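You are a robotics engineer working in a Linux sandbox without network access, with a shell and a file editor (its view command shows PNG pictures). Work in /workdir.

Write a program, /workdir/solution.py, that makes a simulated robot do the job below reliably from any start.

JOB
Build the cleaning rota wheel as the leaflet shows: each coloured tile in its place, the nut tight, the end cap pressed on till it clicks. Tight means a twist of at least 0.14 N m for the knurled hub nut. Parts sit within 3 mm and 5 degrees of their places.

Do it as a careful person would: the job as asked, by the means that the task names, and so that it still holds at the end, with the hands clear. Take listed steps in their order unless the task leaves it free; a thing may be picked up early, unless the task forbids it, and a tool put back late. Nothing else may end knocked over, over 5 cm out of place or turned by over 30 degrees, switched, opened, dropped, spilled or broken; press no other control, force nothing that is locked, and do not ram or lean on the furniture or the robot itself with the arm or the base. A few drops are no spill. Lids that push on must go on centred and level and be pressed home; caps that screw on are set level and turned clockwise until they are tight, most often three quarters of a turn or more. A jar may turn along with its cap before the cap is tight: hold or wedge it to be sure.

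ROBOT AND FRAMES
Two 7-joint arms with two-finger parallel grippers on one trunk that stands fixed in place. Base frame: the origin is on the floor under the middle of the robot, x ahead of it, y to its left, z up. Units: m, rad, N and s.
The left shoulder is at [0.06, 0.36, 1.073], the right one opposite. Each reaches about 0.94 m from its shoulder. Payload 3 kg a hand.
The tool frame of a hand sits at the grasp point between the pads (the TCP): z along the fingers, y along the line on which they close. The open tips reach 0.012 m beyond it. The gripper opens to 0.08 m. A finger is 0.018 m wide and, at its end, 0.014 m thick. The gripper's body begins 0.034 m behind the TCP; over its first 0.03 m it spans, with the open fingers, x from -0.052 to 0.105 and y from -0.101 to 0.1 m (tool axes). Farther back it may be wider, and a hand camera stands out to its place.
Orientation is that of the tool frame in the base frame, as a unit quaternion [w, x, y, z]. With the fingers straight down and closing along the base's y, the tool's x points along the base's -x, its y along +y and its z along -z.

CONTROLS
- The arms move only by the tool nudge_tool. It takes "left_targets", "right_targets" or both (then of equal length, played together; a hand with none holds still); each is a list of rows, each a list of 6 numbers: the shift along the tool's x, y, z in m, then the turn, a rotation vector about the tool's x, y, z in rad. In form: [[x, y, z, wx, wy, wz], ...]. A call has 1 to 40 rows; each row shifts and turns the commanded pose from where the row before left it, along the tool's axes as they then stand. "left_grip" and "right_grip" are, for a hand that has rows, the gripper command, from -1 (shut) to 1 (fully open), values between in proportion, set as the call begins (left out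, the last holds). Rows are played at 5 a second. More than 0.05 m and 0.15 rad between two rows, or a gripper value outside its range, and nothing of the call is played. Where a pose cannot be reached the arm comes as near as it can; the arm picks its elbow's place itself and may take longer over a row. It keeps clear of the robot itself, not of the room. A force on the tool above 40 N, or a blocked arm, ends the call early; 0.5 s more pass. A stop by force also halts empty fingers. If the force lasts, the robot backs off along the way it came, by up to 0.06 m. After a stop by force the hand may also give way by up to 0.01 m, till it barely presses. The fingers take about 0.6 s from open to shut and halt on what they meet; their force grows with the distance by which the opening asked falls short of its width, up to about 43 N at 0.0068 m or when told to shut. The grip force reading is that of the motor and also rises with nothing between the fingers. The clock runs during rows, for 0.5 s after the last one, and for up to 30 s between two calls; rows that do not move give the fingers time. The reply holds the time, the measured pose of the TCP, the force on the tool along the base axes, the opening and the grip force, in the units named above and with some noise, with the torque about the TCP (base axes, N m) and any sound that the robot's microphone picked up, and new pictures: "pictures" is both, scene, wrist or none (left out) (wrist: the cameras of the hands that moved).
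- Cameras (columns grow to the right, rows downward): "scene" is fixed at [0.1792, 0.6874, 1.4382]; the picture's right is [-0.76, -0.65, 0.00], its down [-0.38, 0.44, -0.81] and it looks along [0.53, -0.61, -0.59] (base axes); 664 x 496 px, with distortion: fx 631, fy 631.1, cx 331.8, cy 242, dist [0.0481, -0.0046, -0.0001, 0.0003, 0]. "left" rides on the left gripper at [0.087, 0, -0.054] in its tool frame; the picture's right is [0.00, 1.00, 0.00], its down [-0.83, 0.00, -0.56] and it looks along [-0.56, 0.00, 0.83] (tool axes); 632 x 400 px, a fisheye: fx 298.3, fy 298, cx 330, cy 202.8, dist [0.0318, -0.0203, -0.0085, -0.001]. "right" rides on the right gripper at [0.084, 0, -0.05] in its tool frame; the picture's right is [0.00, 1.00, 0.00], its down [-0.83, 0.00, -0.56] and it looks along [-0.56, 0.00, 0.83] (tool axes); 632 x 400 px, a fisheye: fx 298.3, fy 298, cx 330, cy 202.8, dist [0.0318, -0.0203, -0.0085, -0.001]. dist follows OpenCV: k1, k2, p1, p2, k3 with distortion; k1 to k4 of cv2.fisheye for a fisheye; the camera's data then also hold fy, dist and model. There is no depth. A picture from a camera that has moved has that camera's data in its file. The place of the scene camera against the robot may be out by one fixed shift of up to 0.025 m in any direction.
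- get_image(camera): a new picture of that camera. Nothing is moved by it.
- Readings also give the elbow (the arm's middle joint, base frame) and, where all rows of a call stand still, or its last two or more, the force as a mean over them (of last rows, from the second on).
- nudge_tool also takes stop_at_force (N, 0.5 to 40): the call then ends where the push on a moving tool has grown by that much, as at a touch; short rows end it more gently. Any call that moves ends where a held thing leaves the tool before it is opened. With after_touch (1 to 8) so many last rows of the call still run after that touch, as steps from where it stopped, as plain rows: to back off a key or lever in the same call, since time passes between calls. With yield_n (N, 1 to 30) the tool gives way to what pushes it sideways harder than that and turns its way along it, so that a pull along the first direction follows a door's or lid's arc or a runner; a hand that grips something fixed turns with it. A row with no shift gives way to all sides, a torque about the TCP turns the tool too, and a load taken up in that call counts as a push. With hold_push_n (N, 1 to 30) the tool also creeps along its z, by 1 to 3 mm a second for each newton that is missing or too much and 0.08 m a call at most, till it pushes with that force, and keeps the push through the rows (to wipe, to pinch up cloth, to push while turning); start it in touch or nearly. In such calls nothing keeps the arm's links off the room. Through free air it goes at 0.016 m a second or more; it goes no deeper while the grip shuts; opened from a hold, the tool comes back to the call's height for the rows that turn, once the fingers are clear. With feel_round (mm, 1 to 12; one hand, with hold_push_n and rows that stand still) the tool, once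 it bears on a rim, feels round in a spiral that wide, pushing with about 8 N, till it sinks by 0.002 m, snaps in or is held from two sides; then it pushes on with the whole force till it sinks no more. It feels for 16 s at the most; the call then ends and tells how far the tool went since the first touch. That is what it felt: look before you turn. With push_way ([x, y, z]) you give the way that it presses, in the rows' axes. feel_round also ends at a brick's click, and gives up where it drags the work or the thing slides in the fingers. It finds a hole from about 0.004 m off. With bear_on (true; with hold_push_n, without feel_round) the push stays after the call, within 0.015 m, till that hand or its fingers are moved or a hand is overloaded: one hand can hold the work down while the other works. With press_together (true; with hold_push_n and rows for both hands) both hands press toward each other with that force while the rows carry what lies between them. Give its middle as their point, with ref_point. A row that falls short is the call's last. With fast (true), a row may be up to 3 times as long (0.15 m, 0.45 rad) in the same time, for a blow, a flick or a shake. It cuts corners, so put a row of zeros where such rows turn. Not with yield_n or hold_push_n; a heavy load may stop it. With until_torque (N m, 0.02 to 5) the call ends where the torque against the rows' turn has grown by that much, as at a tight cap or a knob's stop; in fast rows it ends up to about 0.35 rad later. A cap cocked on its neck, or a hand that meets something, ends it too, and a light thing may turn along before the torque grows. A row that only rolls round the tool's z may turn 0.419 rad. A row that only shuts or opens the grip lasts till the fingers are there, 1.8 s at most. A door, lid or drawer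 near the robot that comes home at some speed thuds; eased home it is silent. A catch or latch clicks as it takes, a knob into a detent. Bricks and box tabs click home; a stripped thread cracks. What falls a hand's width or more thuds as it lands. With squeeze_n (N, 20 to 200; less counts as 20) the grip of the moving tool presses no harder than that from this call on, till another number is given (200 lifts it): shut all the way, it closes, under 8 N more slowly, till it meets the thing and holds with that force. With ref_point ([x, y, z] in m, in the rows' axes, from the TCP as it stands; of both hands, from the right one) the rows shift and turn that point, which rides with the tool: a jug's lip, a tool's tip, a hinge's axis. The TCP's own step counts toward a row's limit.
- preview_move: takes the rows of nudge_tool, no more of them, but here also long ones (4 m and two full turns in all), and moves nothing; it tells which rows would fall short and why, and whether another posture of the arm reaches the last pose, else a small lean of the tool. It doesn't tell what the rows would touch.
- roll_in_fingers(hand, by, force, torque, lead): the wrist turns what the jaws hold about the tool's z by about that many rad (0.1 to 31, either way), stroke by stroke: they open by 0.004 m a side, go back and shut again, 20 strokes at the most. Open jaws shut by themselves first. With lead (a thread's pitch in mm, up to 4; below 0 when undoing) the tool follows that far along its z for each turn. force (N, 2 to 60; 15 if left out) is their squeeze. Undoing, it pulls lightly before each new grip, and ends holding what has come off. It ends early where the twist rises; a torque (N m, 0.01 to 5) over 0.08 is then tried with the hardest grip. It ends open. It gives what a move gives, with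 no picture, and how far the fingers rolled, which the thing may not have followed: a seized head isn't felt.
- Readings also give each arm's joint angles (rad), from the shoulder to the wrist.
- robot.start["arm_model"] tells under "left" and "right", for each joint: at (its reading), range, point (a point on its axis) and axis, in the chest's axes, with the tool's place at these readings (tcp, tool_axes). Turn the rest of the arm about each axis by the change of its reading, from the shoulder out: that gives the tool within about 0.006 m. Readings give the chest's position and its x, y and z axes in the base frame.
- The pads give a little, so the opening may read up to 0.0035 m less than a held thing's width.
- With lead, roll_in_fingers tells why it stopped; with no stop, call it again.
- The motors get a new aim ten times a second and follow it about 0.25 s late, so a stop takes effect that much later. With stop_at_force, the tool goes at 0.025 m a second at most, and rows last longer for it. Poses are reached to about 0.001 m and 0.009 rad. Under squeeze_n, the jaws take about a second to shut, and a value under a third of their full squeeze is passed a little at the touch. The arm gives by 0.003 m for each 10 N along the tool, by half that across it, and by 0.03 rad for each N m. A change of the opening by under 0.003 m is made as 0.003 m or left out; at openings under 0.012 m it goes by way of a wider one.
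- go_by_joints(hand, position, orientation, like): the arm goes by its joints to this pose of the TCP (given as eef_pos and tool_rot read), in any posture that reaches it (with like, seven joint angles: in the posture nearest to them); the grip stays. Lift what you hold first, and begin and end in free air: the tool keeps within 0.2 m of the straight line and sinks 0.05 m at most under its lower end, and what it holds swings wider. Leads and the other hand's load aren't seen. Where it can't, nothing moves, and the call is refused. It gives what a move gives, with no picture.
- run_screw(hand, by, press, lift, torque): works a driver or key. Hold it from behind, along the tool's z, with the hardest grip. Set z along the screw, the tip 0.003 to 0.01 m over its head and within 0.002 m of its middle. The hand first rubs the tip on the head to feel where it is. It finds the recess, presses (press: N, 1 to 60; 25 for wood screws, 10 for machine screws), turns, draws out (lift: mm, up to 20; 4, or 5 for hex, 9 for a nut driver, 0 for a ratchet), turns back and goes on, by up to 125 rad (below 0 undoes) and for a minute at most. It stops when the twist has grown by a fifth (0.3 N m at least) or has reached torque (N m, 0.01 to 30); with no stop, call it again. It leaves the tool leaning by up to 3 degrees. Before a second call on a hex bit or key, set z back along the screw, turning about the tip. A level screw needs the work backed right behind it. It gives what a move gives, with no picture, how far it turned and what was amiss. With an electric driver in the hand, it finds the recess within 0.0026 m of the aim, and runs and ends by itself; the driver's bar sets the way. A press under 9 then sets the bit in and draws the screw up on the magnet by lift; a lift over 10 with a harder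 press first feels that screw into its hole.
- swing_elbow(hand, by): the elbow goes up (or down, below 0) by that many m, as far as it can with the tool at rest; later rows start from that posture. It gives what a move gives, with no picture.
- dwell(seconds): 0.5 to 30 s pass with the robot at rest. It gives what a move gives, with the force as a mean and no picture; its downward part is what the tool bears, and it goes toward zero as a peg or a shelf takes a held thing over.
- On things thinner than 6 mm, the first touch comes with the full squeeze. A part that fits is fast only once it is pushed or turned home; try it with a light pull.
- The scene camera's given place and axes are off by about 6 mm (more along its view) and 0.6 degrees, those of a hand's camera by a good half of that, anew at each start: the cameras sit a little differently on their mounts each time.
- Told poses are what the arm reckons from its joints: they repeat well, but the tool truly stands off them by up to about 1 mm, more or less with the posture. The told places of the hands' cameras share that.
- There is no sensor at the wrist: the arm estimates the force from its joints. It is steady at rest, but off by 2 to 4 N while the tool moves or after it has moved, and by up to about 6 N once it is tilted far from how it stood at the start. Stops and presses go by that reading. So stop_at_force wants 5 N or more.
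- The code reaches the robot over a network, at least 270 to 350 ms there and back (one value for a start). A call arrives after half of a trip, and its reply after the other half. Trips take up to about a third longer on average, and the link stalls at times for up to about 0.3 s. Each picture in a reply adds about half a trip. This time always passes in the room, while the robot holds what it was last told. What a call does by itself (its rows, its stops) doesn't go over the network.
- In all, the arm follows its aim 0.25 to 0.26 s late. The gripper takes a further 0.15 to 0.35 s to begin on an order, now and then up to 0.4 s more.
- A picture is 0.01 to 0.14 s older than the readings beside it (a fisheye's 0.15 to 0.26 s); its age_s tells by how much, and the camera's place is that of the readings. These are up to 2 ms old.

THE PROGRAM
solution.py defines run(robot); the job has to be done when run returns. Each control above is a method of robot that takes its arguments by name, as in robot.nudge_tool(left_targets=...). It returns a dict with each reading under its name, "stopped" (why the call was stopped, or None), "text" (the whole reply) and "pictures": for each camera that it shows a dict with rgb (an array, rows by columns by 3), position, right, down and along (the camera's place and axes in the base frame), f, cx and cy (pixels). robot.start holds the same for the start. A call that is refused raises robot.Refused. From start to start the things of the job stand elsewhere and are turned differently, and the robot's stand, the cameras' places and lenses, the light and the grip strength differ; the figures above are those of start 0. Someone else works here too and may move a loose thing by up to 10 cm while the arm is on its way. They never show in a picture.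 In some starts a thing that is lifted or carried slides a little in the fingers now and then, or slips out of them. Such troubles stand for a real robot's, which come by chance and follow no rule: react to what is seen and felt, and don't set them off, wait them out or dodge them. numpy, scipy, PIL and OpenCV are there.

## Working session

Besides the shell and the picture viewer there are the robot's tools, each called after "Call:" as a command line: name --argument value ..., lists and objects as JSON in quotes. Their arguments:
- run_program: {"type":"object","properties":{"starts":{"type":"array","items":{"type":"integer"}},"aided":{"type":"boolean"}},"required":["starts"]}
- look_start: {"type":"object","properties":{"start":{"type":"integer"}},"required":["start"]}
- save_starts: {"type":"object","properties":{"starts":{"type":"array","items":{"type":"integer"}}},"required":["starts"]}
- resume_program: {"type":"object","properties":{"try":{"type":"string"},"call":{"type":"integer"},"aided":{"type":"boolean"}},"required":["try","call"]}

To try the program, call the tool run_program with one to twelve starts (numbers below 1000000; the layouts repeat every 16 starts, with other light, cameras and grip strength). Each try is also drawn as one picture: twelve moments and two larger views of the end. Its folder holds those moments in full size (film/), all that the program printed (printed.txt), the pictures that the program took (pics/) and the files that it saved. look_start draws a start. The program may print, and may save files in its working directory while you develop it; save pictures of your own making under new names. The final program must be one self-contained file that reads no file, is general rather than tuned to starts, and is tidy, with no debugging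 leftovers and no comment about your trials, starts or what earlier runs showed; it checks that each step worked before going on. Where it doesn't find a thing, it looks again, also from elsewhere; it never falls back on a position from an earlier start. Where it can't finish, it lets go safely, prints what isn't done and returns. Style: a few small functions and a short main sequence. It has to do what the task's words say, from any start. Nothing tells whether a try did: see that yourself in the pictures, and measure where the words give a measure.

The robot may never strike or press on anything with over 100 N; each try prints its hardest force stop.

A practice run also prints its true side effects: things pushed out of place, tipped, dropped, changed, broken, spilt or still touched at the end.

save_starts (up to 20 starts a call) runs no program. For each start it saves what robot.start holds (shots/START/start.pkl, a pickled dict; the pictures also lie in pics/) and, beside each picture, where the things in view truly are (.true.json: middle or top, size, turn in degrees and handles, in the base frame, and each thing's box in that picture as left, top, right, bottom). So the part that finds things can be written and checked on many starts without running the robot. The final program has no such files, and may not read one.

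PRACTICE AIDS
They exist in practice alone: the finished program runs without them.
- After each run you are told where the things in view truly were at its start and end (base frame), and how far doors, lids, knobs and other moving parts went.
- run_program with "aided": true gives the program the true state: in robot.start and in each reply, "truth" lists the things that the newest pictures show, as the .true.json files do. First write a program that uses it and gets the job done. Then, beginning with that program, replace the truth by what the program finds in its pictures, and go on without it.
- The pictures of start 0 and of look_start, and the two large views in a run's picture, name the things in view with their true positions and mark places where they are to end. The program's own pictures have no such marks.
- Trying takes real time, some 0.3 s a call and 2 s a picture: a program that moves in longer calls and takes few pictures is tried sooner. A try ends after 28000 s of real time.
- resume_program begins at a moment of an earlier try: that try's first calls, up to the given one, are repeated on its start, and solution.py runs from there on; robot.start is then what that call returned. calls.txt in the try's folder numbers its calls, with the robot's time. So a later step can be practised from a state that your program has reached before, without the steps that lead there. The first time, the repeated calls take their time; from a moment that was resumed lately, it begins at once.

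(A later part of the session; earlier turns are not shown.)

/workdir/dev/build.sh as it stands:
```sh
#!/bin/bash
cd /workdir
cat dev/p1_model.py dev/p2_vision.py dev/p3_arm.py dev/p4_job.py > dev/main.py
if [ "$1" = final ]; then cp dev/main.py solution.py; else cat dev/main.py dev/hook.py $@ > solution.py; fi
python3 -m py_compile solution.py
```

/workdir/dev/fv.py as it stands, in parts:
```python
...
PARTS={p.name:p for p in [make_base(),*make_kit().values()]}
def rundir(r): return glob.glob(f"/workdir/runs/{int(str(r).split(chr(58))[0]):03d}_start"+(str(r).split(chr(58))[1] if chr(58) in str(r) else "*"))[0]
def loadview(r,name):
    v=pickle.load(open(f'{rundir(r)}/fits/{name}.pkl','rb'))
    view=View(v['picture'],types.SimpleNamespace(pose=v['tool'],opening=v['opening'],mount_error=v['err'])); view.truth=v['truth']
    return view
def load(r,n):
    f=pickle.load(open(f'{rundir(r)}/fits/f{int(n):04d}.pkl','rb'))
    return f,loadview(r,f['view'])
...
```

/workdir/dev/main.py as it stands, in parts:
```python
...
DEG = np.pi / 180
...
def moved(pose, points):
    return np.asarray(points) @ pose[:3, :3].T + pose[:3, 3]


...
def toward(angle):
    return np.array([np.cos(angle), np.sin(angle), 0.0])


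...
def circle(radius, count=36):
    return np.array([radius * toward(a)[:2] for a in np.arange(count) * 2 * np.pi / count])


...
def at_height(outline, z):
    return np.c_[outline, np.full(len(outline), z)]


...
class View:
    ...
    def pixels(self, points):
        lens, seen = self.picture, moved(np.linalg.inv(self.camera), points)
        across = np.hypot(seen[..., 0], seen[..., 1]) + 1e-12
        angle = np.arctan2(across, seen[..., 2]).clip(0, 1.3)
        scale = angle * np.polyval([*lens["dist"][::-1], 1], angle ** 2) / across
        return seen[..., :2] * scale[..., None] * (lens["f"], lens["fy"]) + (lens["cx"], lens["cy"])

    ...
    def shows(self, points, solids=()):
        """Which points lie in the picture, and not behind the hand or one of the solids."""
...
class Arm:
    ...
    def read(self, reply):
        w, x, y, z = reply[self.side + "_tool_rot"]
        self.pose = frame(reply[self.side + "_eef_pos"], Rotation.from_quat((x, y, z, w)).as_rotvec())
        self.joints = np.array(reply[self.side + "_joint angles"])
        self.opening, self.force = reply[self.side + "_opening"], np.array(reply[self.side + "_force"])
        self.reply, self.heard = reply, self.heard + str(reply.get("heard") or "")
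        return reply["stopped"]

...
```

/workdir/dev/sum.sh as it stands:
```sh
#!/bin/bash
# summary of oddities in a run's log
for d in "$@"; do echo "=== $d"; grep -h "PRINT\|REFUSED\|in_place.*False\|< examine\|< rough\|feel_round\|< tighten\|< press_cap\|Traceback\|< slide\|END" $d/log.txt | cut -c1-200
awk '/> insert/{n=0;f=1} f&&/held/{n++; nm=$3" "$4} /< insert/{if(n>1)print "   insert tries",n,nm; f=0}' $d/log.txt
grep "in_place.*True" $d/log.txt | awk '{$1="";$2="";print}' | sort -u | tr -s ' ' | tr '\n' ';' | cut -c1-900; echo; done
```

```bash
cd /workdir; grep -v "fit#.*tile\|fit#.*\(disc\|collar\|nut\|cap\)" runs/030_start53/log.txt | cut -c1-260 | head -90
```

```text
[0] > mount room number wheel
[0] > best_plan room number wheel
[0] < best_plan None cpu 1.3
[0] > plan_aside room number wheel
[0] < plan_aside None cpu 0.0
[0] > way_out room number wheel
[0] < way_out [-120.    0.    0.] cpu 0.3
[0] > drag room number wheel
[1]   . go_by r 0  t=503.9 [0.4, -0.3599, 1.0397] F [0.3, -0.8, 0.1] op 0.048 ('q', [0.03, -0.628, -0.03, 2.749, -0.019, 1.018, 0.014]) 
[2]   . nudge l 3  t=505.4 [0.9396, 0.3931, 0.9289] F [0.2, -0.2, -0.6] op 0.0512  
[3]   . go_by l 0  t=507.2 [0.9294, 0.392, 0.9307] F [0.2, 1.0, -0.2] op 0.0512 ('q', [0.15, 0.988, -0.284, 1.246, -0.218, 0.166, -2.555]) 
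[4]   . nudge l 6  t=509.3 [0.9283, 0.3924, 0.7886] F [0.1, -0.8, 0.4] op 0.0512  
[5]   . nudge l 1 {'left_grip': -1.0} t=511.1 [0.9279, 0.3925, 0.7879] F [0.2, -0.9, 0.1] op 0.0  
[6]   . nudge l 14 {'stop_at_force': 6} t=514.5 [0.9299, 0.3929, 0.7603] F [-0.9, 0.1, 0.3] op 0.0  stopped in row 12 (left hand): the force on the tool changed by as much as was asked; the commanded pose now lies on the row's line, as far along as the tool go
[7]   . nudge l 40 {'hold_push_n': 6, 'push_way': [-0.7201485188602756, -0.0012516532920380102, 0.6938188121890237]} t=523.4 [0.814, 0.3944, 0.76] F [2.5, 0.7, 5.7] op 0.0  
[8]   . nudge l 1 {'hold_push_n': 6, 'push_way': [-0.7201485188602756, -0.0012516532920380102, 0.6938188121890237]} t=524.7 [0.809, 0.3936, 0.7597] F [1.0, 0.2, 6.1] op 0.0  
[9]   . nudge l 2  t=525.9 [0.8094, 0.3935, 0.7867] F [1.0, -0.8, 1.2] op 0.0  
[9] < drag <class 'NoneType'> cpu 0.4
[9] > survey room number wheel
[10]   . nudge l 6  t=528.0 [0.8085, 0.3941, 0.9301] F [-0.1, 0.9, 0.4] op 0.0  
[11]   . go_by l 0  t=530.0 [0.7022, 0.0392, 1.0083] F [0.5, 0.6, -0.7] op 0.0 ('q', [0.443, 0.393, 0.024, 1.866, -0.712, 0.422, -2.086]) 
[12]   fit#1 base share=0.56 at [671.74  49.27 739.84] h=5.9 tilt=0.1 change [-0.05  0.07  0.4 ] r[0.   0.   0.04]
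[12]   fit#2 room number wheel share=0.99 at [878.23 397.79 739.79] h=-0.6 tilt=0.0 change [ 2.23  1.79 -0.21] r[-0.03 -0.02 -0.6 ]
[12] > examine room number wheel
[13]   . go_by l 0  t=535.9 [0.8154, 0.3974, 0.9296] F [0.1, 1.5, 0.2] op 0.0 ('q', [0.049, 0.819, -0.147, 1.208, 0.115, 1.119, -0.101]) 
[14]   . nudge l 1  t=537.1 [0.8164, 0.3975, 0.9183] F [0.4, 0.2, 0.9] op 0.0  
[16]   . nudge l 1  t=539.7 [0.8165, 0.3979, 0.9299] F [0.1, 0.1, 1.0] op 0.0  
[17]   . go_by l 0  t=544.6 [0.8231, 0.3962, 0.9299] F [0.2, 0.1, 0.2] op 0.0 ('q', [-0.11, 0.646, 0.042, 1.803, -0.201, -0.003, -2.981]) 
[18]   . nudge l 3  t=546.3 [0.8228, 0.3943, 0.8743] F [0.7, -0.1, 1.1] op 0.0  
[20]   . nudge l 3  t=549.1 [0.8219, 0.3941, 0.9295] F [1.4, 1.5, 0.5] op 0.0  
[21]   . go_by l 0  t=556.4 [0.8375, 0.435, 0.9302] F [-0.5, 0.3, 0.6] op 0.0 ('q', [-0.269, 0.73, 0.145, 1.501, 0.817, 0.625, 1.611]) 
[22]   . nudge l 3  t=557.9 [0.8364, 0.4355, 0.8743] F [0.8, -0.1, 2.1] op 0.0  
[24]   . nudge l 3  t=560.8 [0.8367, 0.4351, 0.9301] F [1.0, -0.9, 1.7] op 0.0  
[25]   . go_by l 0  t=566.1 [0.8407, 0.3567, 0.9294] F [-0.2, 1.6, 0.1] op 0.0 ('q', [0.15, 0.728, -0.11, 1.499, -0.845, 0.634, -1.602]) 
[26]   . nudge l 3  t=567.6 [0.8408, 0.3569, 0.8748] F [0.1, 0.7, 1.9] op 0.0  
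[27] > free_pose room number wheel
[27] < free_pose middle [875.8  395.73 746.98] tilt 1 toward -172 h 9 TRUE [] match 0.89 views 4 cpu 1.5
[27]   fit#8 room number wheel share=0.98 at [877.95 396.72 738.68] h=7.8 tilt=0.2 change [-0.44 -1.01 -1.11] r[-0.12  0.04 -1.42]
[27]   fit#9 room number wheel share=1.00 at [876.63 396.6  739.06] h=9.3 tilt=0.1 change [-1.77 -0.92 -0.73] r[-0.   -0.07  0.11]
[27]   fit#10 room number wheel share=1.00 at [876.36 396.46 738.76] h=9.4 tilt=0.1 change [-2.06 -1.02 -1.03] r[-0.02 -0.02  0.13]
[27]   fit#11 room number wheel share=1.00 at [877.01 396.38 738.86] h=9.1 tilt=0.1 change [-1.42 -1.2  -0.93] r[ 0.05  0.09 -0.1 ]
[27]   fit#12 room number wheel share=0.98 at [877.96 396.71 738.67] h=8.4 tilt=0.2 change [2.3  0.62 1.19] r[-0.14  0.05 -0.78]
[27]   fit#13 room number wheel share=1.00 at [876.63 396.6  739.06] h=9.3 tilt=0.1 change [0.97 0.73 1.57] r[-0.02 -0.07  0.11]
[27]   fit#14 room number wheel share=1.00 at [876.36 396.46 738.75] h=9.4 tilt=0.1 change [0.67 0.64 1.27] r[-0.05 -0.02  0.13]
[27]   fit#15 room number wheel share=1.00 at [877.02 396.39 738.82] h=9.4 tilt=0.1 change [1.31 0.46 1.34] r[0.04 0.1  0.18]
[27]   fit#16 room number wheel share=0.98 at [877.96 396.71 738.66] h=8.4 tilt=0.1 change [2.08 0.63 1.13] r[-0.12  1.5  -0.81]
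[27]   fit#17 room number wheel share=1.00 at [876.63 396.6  739.05] h=9.3 tilt=0.1 change [0.76 0.73 1.55] r[0.01 1.38 0.11]
[27]   fit#18 room number wheel share=1.00 at [876.35 396.46 738.75] h=9.3 tilt=0.0 change [0.46 0.64 1.26] r[-0.01  1.44  0.1 ]
[27]   fit#19 room number wheel share=1.00 at [877.01 396.39 738.83] h=9.5 tilt=0.1 change [1.1  0.46 1.32] r[0.06 1.53 0.24]
[27] < examine middle [876.59 396.56 749.5 ] tilt 0 toward 164 h 9 TRUE [] cpu 2.1
[27] < survey {'blue': [810.0, -23.0], 'yellow': [727.0, -28.0], 'red': [681.0, 40.0], 'purple': [717.0, 113.0], 'green': [799.0, 119.0], 'orange': [755.0, 57.0], 'spacer': [673.0, 47.0], 'wheel': [877.0, 397.0], 'disc': [832.0, -292.0], 'collar': [905.0, 221.
[27] < mount checkpoint 27 cpu 4.9
[27] > mount room number wheel
[27] > best_plan room number wheel
[27] < best_plan left take [0.87 0.4  0.76] aim -51->-54 lean 40->40 roll 0 back 0.004 open 0.051 lift 0.04 seating True goal [0.67 0.05] cost 0.6 q [-0.06  0.9  -0.12  1.23  0.96  0.84  1.54] cpu 0.2
[28]   . nudge l 3  t=572.5 [0.8409, 0.3575, 0.9297] F [0.0, 0.5, 0.6] op 0.0  
[29]   . go_by l 0  t=577.8 [0.8736, 0.4005, 0.9298] F [0.3, -0.3, 0.5] op 0.0 ('q', [-0.082, 0.874, -0.079, 1.23, 0.908, 0.85, 1.571]) 
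[30]   . nudge l 5  t=579.9 [0.8742, 0.3995, 0.8129] F [0.0, 0.7, 0.9] op 0.0  
[31]   . nudge l 1 {'left_grip': 0.275} t=581.5 [0.8743, 0.3995, 0.8124] F [0.1, 0.9, 1.0] op 0.051  
[32]   fit#20 room number wheel share=1.00 at [876.28 397.12 739.8 ] h=9.8 tilt=0.1 change [-0.23  0.61 -0.2 ] r[ 0.01 -0.    0.52]
[33]   . nudge l 2  t=584.1 [0.8737, 0.4004, 0.785] F [1.2, -0.6, 1.9] op 0.051  
[34]   . nudge l 5 {'stop_at_force': 9} t=586.0 [0.8733, 0.4013, 0.762] F [0.6, 1.2, 2.5] op 0.051  
[35]   . nudge l 1 {'left_grip': -1.0} t=588.0 [0.8733, 0.4013, 0.7619] F [0.0, 1.3, 2.8] op 0.0333  
[36]   . nudge l 23  t=593.4 [0.6679, 0.0531, 0.8755] F [1.1, 0.2, -0.9] op 0.0333  
[36] > insert
[37]   fit#21 room number wheel share=0.89 at [670.34  49.07 853.64] h=5.5 tilt=1.0 change [-0.69 -0.04  0.12] r[-0.58 -0.42  0.02] held [-10.32   0.61  19.99]
[37]   fit#22 base share=1.00 at [671.36  48.83 739.91] h=5.9 tilt=0.1 change [-0.43 -0.4   0.07] r[ 0.05 -0.03 -0.02]
[38]   . nudge l 1 {'stop_at_force': 10} t=596.0 [0.6685, 0.052, 0.8663] F [0.4, -0.1, 0.4] op 0.0333  
[39]   . nudge l 1 {'stop_at_force': 10} t=597.1 [0.6695, 0.054, 0.8657] F [0.1, -0.5, 0.5] op 0.0333  
[40]   . nudge l 1 {'stop_at_force': 10} t=598.1 [0.6693, 0.0527, 0.8652] F [0.2, -0.1, 1.0] op 0.0333  
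[41]   . nudge l 5 {'stop_at_force': 6} t=599.8 [0.6692, 0.0528, 0.862] F [0.2, -0.1, 0.8] op 0.0333  stopped in row 4 (left hand): the force on the tool changed by as much as was asked; the commanded pose now lies on the row's line, as far along as the tool g
[42]   . nudge l 1  t=600.9 [0.6694, 0.0524, 0.8738] F [0.4, 0.1, 0.3] op 0.0333  
[43]   fit#23 room number wheel share=0.93 at [671.27  48.8  852.3 ] h=5.9 tilt=0.7 change [-0.34  0.22  0.45] r[-0.01  0.12  0.31] held [-10.15   0.19  19.71]
[43]   fit#24 base share=1.00 at [671.41  49.07 739.81] h=5.9 tilt=0.0 change [ 0.08  0.23 -0.1 ] r[0.03 0.01 0.01]
[44]   . nudge l 1 {'stop_at_force': 10} t=603.7 [0.6686, 0.0536, 0.8658] F [0.6, -0.5, 1.0] op 0.0333  
[45]   . nudge l 1 {'stop_at_force': 10} t=604.7 [0.6685, 0.0531, 0.8656] F [1.0, -1.0, 0.7] op 0.0333  
[46]   . nudge l 5 {'stop_at_force': 6} t=606.6 [0.6686, 0.0535, 0.8558] F [0.3, -1.3, 0.3] op 0.0333  
[46] < insert <class 'numpy.ndarray'> cpu 0.2
[47]   . nudge l 16 {'stop_at_force': 8} t=610.8 [0.6688, 0.0535, 0.7941] F [0.0, 0.0, 1.5] op 0.0333  
[48]   . nudge l 1 {'left_grip': 0.1} t=612.3 [0.6689, 0.0535, 0.7939] F [-0.1, 0.0, 2.3] op 0.0442  
[49]   . nudge l 2  t=613.6 [0.6682, 0.0538, 0.8376] F [0.4, -0.4, 0.2] op 0.0442  
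[50]   fit#25 base share=1.00 at [671.4   48.99 740.24] h=5.9 tilt=0.0 change [-0.03 -0.07  0.43] r[ 0.01 -0.   -0.  ]
[50]   fit#26 room number wheel share=1.00 at [671.79  49.22 771.69] h=5.2 tilt=0.4 change [ 0.44  0.19 -0.55] r[ 0.3   0.26 -0.68]
[50] in_place room number wheel True [ 0.44  0.19 -0.55] r[ 0.3   0.26 -0.68]
[50] < mount checkpoint 50 cpu 0.5
[51]   . nudge l 4  t=616.6 [0.6683, 0.0532, 0.9292] F [0.4, -0.4, 0.3] op 0.0442  
[52]   . go_by l 0  t=620.4 [0.4196, 0.5204, 1.0402] F [-0.4, 2.2, 0.6] op 0.0442 ('q', [-0.377, -0.435, -0.042, 2.602, -0.021, 0.976, -0.405]) 
[52] END cpu 6.546518221
```

View /workdir/runs/030_start53/film.png

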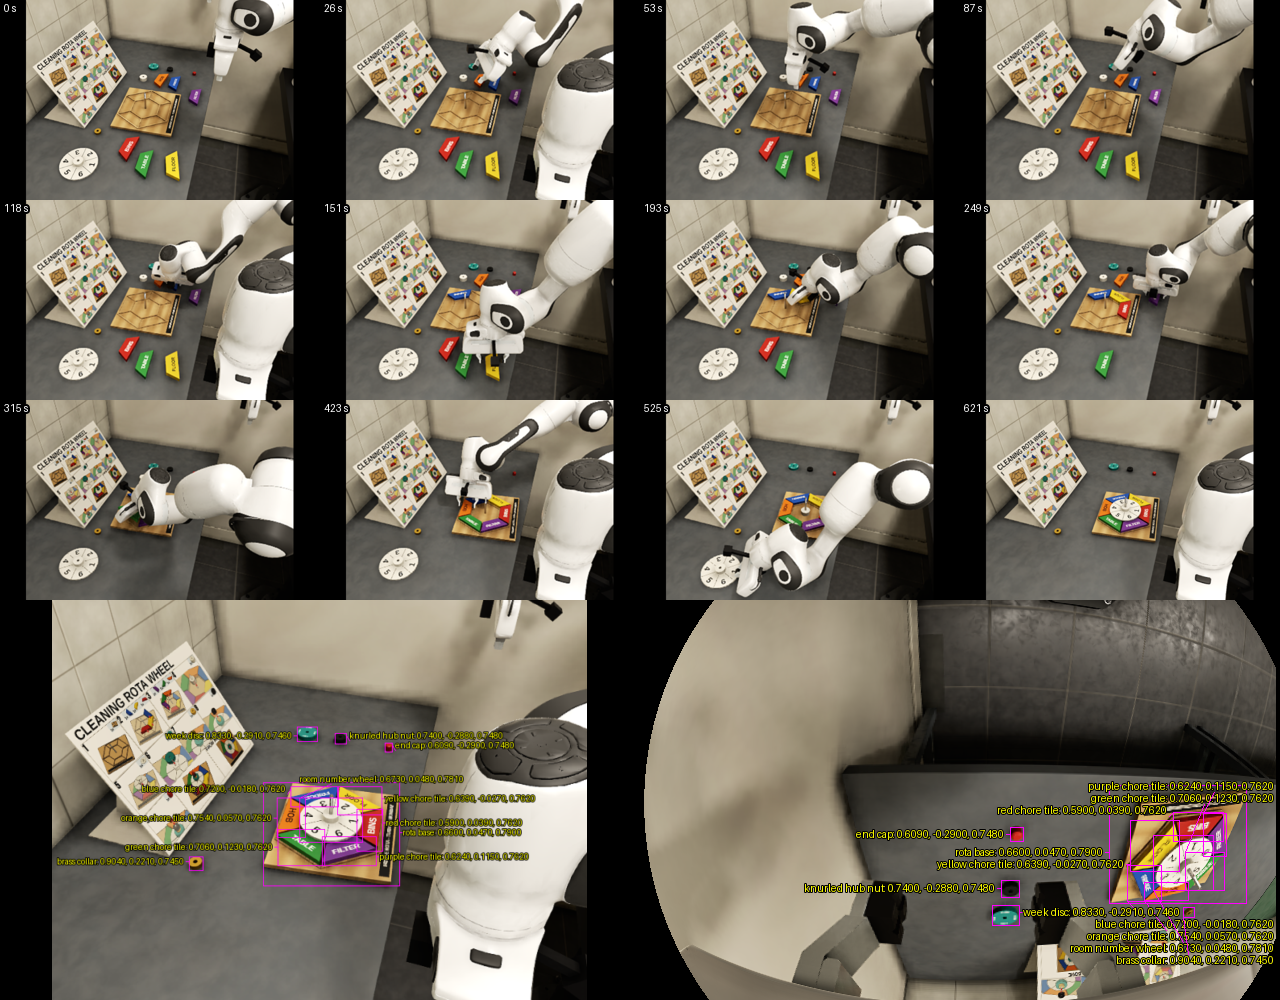

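```bash
cd /workdir; dev/build.sh; dev/sum.sh $(ls -d runs/029_* | grep -v 53) | grep -v "^ blue\|feel_round\|^$" | cut -c1-160; python3 dev/t_disc2.py $(ls -d runs/029_* | grep -v 53); cat dev/t_turn.py | head -20; python3 dev/t_turn.py runs/029_start56 runs/029_start58 runs/029_start47
```

```text
=== runs/029_start47
[165] < slide_base checkpoint 165 cpu 0.2
[307] < tighten <class 'numpy.bool'> cpu 0.6
[318] < slide_base checkpoint 318 cpu 0.2
[346] < press_cap True cpu 0.5
[348] END cpu 28.238594509
   insert tries 3 nudge r
=== runs/029_start48
[321] < tighten <class 'numpy.bool'> cpu 0.6
[350] < press_cap True cpu 0.7
[352] END cpu 28.496581827
   insert tries 2 purple tile
   insert tries 5 orange tile
   insert tries 2 room number
=== runs/029_start49
[51] PRINT the blue tile is not where it was; looking again
[77] < examine middle [ 670.54 -229.65  748.  ] tilt 1 toward -91 h 167 TRUE [] cpu 2.3
[88] PRINT the blue tile slipped out on its way; looking again
[114] < examine middle [ 655.14 -168.65  748.  ] tilt 1 toward -147 h -137 TRUE [] cpu 2.2
[125] < slide_base checkpoint 125 cpu 0.2
[245] PRINT the orange tile slipped out on its way; looking again
[269] < examine middle [ 772.95 -169.21  748.  ] tilt 1 toward 41 h -165 TRUE [] cpu 2.0
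[405] < tighten <class 'numpy.bool'> cpu 0.6
[416] < slide_base checkpoint 416 cpu 0.2
[442] < press_cap True cpu 0.7
[444] END cpu 57.874144716
   insert tries 3 blue tile
=== runs/029_start50
[297] < tighten <class 'numpy.bool'> cpu 0.6
[324] < press_cap True cpu 0.8
[326] END cpu 27.751293957
   insert tries 2 room number
=== runs/029_start51
[120] PRINT the purple tile slipped out on its way; looking again
[144] < examine middle [ 623.16 -183.25  748.  ] tilt 1 toward 85 h 179 TRUE [] cpu 2.4
[250] PRINT the room number wheel slipped out on its way; looking again
[268] < examine middle [885.26 333.04 749.5 ] tilt 0 toward 72 h -1 TRUE [] cpu 2.0
[364] < tighten <class 'numpy.bool'> cpu 0.5
[391] < press_cap True cpu 0.7
[393] END cpu 42.875802472
=== runs/029_start52
[124] PRINT the purple tile slipped out on its way; looking again
[148] < examine middle [ 599.45 -187.78  748.  ] tilt 0 toward -118 h 170 TRUE [] cpu 2.4
[207] < slide_base checkpoint 207 cpu 0.1
[345] < tighten <class 'numpy.bool'> cpu 0.5
[356] < slide_base checkpoint 356 cpu 0.2
[383] < press_cap True cpu 0.6
[385] END cpu 39.674210141
=== runs/029_start54
[162] < slide_base checkpoint 162 cpu 0.2
[300] < tighten <class 'numpy.bool'> cpu 0.6
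[311] < slide_base checkpoint 311 cpu 0.2
[339] < press_cap True cpu 0.8
[341] END cpu 30.821614742
=== runs/029_start55
[79] PRINT the yellow tile slipped out on its way; looking again
[105] < examine middle [667.06 387.93 748.  ] tilt 0 toward -134 h -99 TRUE [] cpu 2.7
[332] < tighten <class 'numpy.bool'> cpu 0.6
[359] < press_cap True cpu 0.6
[361] END cpu 35.97543034
   insert tries 2 purple tile
=== runs/029_start56
[178] < slide_base checkpoint 178 cpu 0.2
[246] PRINT the week disc slipped out on its way; looking again
[272] < examine middle [ 826.56 -234.62  746.  ] tilt 0 toward -111 h 5 TRUE [] cpu 2.7
[300] PRINT the brass collar slipped out on its way; looking again
[326] < examine middle [851.94 260.57 745.  ] tilt 0 toward 7 h 0 TRUE [] cpu 2.2
[382] < tighten <class 'numpy.bool'> cpu 0.7
[393] < slide_base checkpoint 393 cpu 0.2
[420] < press_cap True cpu 0.7
[422] END cpu 37.957814571
=== runs/029_start57
[80] PRINT the yellow tile is not where it was; looking again
[102] < examine middle [833.58 475.56 748.  ] tilt 0 toward 13 h -90 TRUE [] cpu 3.0
[327] < tighten <class 'numpy.bool'> cpu 0.5
[354] < press_cap True cpu 0.7
[356] END cpu 37.616633862
   insert tries 2 green tile
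=== runs/029_start58
[85] PRINT the yellow tile is not where it was; looking again
[111] < examine middle [788.   499.25 748.  ] tilt 1 toward -130 h -90 TRUE [] cpu 2.4
[213] < slide_base checkpoint 213 cpu 0.2
[339] < tighten <class 'numpy.bool'> cpu 0.5
[350] < slide_base checkpoint 350 cpu 0.2
[377] < press_cap True cpu 0.7
[379] END cpu 36.243822994
   insert tries 2 purple tile
week disc
47 pick err   0.3 (moved 1) | hand   0.8(0.07) sh 0.95 slid 1.3 | put  -1.2(0.07)
48 pick err  -0.5 (moved 1) | hand   0.9(0.07) sh 0.95 slid 0.7 | put  -1.0(0.10)
49 pick err  -0.5 (moved 1) | hand   0.4(0.06) sh 1.00 slid 0.5 | put  -0.2(0.08)
50 pick err   0.5 (moved 1) | hand   0.7(0.06) sh 0.93 slid 0.3 | put  -2.3(0.09)
51 pick err  -0.1 (moved 0) | hand   1.5(0.06) sh 1.00 slid 0.5 | put  -2.0(0.08)
52 pick err   0.3 (moved 2) | hand  -0.8(0.05) sh 0.95 slid 2.6 | put  -2.0(0.09)
54 pick err   0.1 (moved 1) | hand  -0.1(0.07) sh 0.98 slid 0.7 | put  -0.7(0.09)
55 pick err   0.1 (moved 1) | hand   1.3(0.07) sh 0.98 slid 0.8 | put  -1.7(0.08)
56 pick err  -3.1 (moved 2) | hand   0.3(0.07) sh 0.98 slid 0.2 | put  -0.1(0.09)
57 pick err  -0.3 (moved 1) | hand   0.3(0.07) sh 0.93 slid 0.6 | put  -0.7(0.09)
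58 pick err   0.4 (moved 1) | hand   0.4(0.07) sh 0.93 slid 0.9 | put  -0.0(0.10)
room number wheel
47 pick err   0.6 (moved 2) | hand   3.5(0.01) sh 0.99 slid 1.0 | put  -2.1(0.01)
48 pick err   0.2 (moved 1) | hand   0.5(0.01) sh 0.93 slid 0.7 | hand   0.4(0.01) sh 0.94 slid 0.8 | put  -0.7(0.01)
49 pick err   0.4 (moved 1) | hand  -3.0(0.01) sh 0.92 slid 5.2 | put  -0.3(0.01)
50 pick err  -0.4 (moved 0) | hand   2.4(0.01) sh 0.96 slid 0.3 | hand   2.7(0.01) sh 1.00 slid 0.3 | put  -0.6(0.01)
51 pick err   3.1 (moved 18) | hand   0.3(0.01) sh 0.98 slid 1.4 | put  -0.2(0.01)
52 pick err   0.1 (moved 3) | hand  -0.9(0.01) sh 0.95 slid 0.8 | put   1.7(0.01)
54 pick err  -0.1 (moved 1) | hand  -0.9(0.01) sh 0.96 slid 0.7 | put   1.2(0.01)
55 pick err   0.1 (moved 2) | hand   0.5(0.01) sh 0.96 slid 0.2 | put   1.6(0.01)
56 pick err  -0.4 (moved 1) | hand   1.6(0.01) sh 0.96 slid 6.5 | put  -2.2(0.01)
57 pick err  -0.5 (moved 1) | hand   2.7(0.01) sh 1.00 slid 1.5 | put  -1.8(0.01)
58 pick err   0.2 (moved 1) | hand  -4.1(0.01) sh 0.99 slid 0.6 | put   5.5(0.01)
import re,sys,glob
for d in sorted(sum([glob.glob(f'/workdir/runs/{r}_*') for r in sys.argv[1:]],[])):
    out=[]; h=None; rolls=[]
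    for l in open(d+'/log.txt'):
        m=re.search(r'fit#\d+ base share=([\d.]+) at \[\s*([-\d.]+)\s+([-\d.]+).*h=([-\d.]+)',l)
        if m and float(m[1])>0.6:
            h=f'{float(m[4]):.0f}'
            if out and out[-1] in('T>',): out.append(h)
        if re.search(r'> slide_base',l): out.append(f'S({h}')
        if re.search(r'< slide_base',l): out[-1]+=f'>{h})'
        if '< survey' in l and not out: out.append(h)
        if '> tighten' in l: out.append(f'{h}T')
        if '< tighten' in l: out.append('T>')
        m=re.search(r'fingers rolled: ([-\d.]+) \| strokes: (\d+)(.*)',l)
        if m: rolls.append(f"{float(m[1]):.1f}/{m[2]}"+('*' if 'torque' in m[3] else '!' if m[3].strip() else ''))
        m=re.search(r'hub nut share=([\d.]+) at \[\S*\s*\S+\s+(\S+)\]',l)
        if m and rolls: rolls.append(f'[{m[1]} {m[2]}]')
    print(d.split('/')[-1],' '.join(out),'|',' '.join(rolls))
```

```bash
cd /workdir; cat > dev/t_spoke.py <<'EOF'
import sys; args=sys.argv[1:]; sys.argv=sys.argv[:1]; __name__='x'
exec(open('/workdir/dev/fv.py').read())
part=PARTS['room number wheel']; ims=[]
for r in args:
    fs=[pickle.load(open(fn,'rb')) for fn in sorted(glob.glob(rundir(r)+'/fits/f*.pkl'))]
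    f=[f for f in fs if f['name']==part.name and f['about'] is not None][-1]; view=loadview(r,f['view'])
    im=view.rgb.clip(0,255).astype(np.uint8).copy()
    for rad in (0.027,0.034,0.06,0.064):
        P=moved(f['pose'],at_height(circle(rad,120),part.face))
        for p in view.pixels(P[view.shows(P)]): cv2.circle(im,(int(p[0]),int(p[1])),1,(255,0,255),-1)
    for a in range(30,390,60):
        p=view.pixels(moved(f['pose'],np.array([0.066*toward(a*DEG)+(0,0,part.face)])))[0]; cv2.circle(im,(int(p[0]),int(p[1])),3,(0,255,0),-1)
    ims.append(im)
cv2.imwrite('/tmp/v.png',np.vstack([np.hstack(ims[:2]),np.hstack(ims[2:])])[...,::-1])
EOF
python3 dev/t_spoke.py 29:58 29:47 29:49 29:57
```

```text
(no output)
```

View /tmp/v.png

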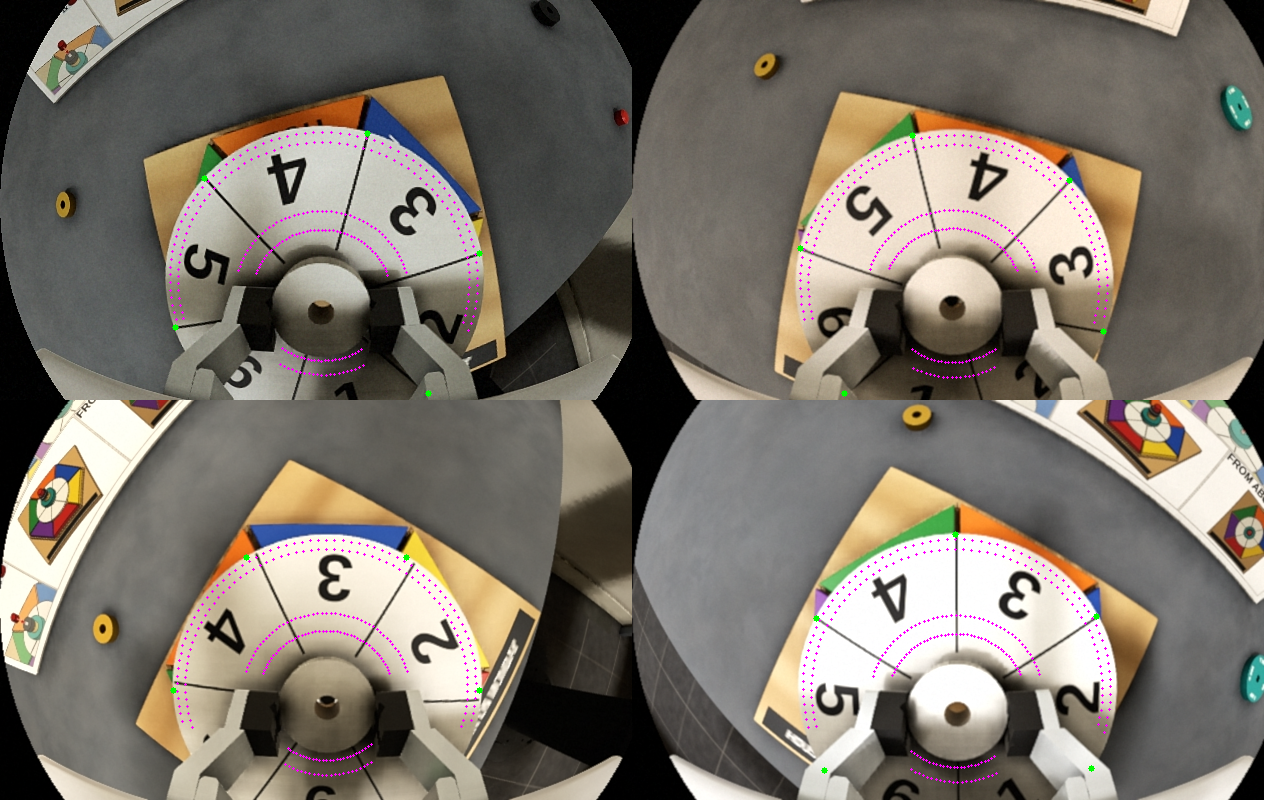

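```bash
cd /workdir; ls; ls dev; ls runs | tail -20; wc -l dev/p*.py; cat dev/build.sh
```

```text
__pycache__
dev
pics
runs
shots
solution.py
start0
base.py
build.sh
cam.py
colours.py
drop.py
embed.py
fit.pkl
fitbase.py
flip.py
fv.py
hook.py
iktest.py
kin.py
main.py
old
p1_model.py
p2_vision.py
p3_arm.py
p4_job.py
resume.py
showfit.py
slip.py
study.py
sum.sh
t_disc.py
t_disc2.py
t_drop.py
t_exact.py
t_fail.py
t_find.py
t_flip.py
t_free.py
t_geo.py
t_ink.py
t_ins.py
t_long.py
t_moved.py
t_plan.py
t_print.py
t_rough.py
t_shape.py
t_share.py
t_sil.py
t_sim.py
t_spoke.py
t_turn.py
t_who.py
028_start40
028_start41
028_start42
028_start43
028_start44
028_start45
028_start46
029_start47
029_start48
029_start49
029_start50
029_start51
029_start52
029_start53
029_start54
029_start55
029_start56
029_start57
029_start58
030_start53
  291 dev/p1_model.py
  300 dev/p2_vision.py
  191 dev/p3_arm.py
  757 dev/p4_job.py
 1539 total
#!/bin/bash
cd /workdir
cat dev/p1_model.py dev/p2_vision.py dev/p3_arm.py dev/p4_job.py > dev/main.py
if [ "$1" = final ]; then cp dev/main.py solution.py; else cat dev/main.py dev/hook.py $@ > solution.py; fi
python3 -m py_compile solution.py
```

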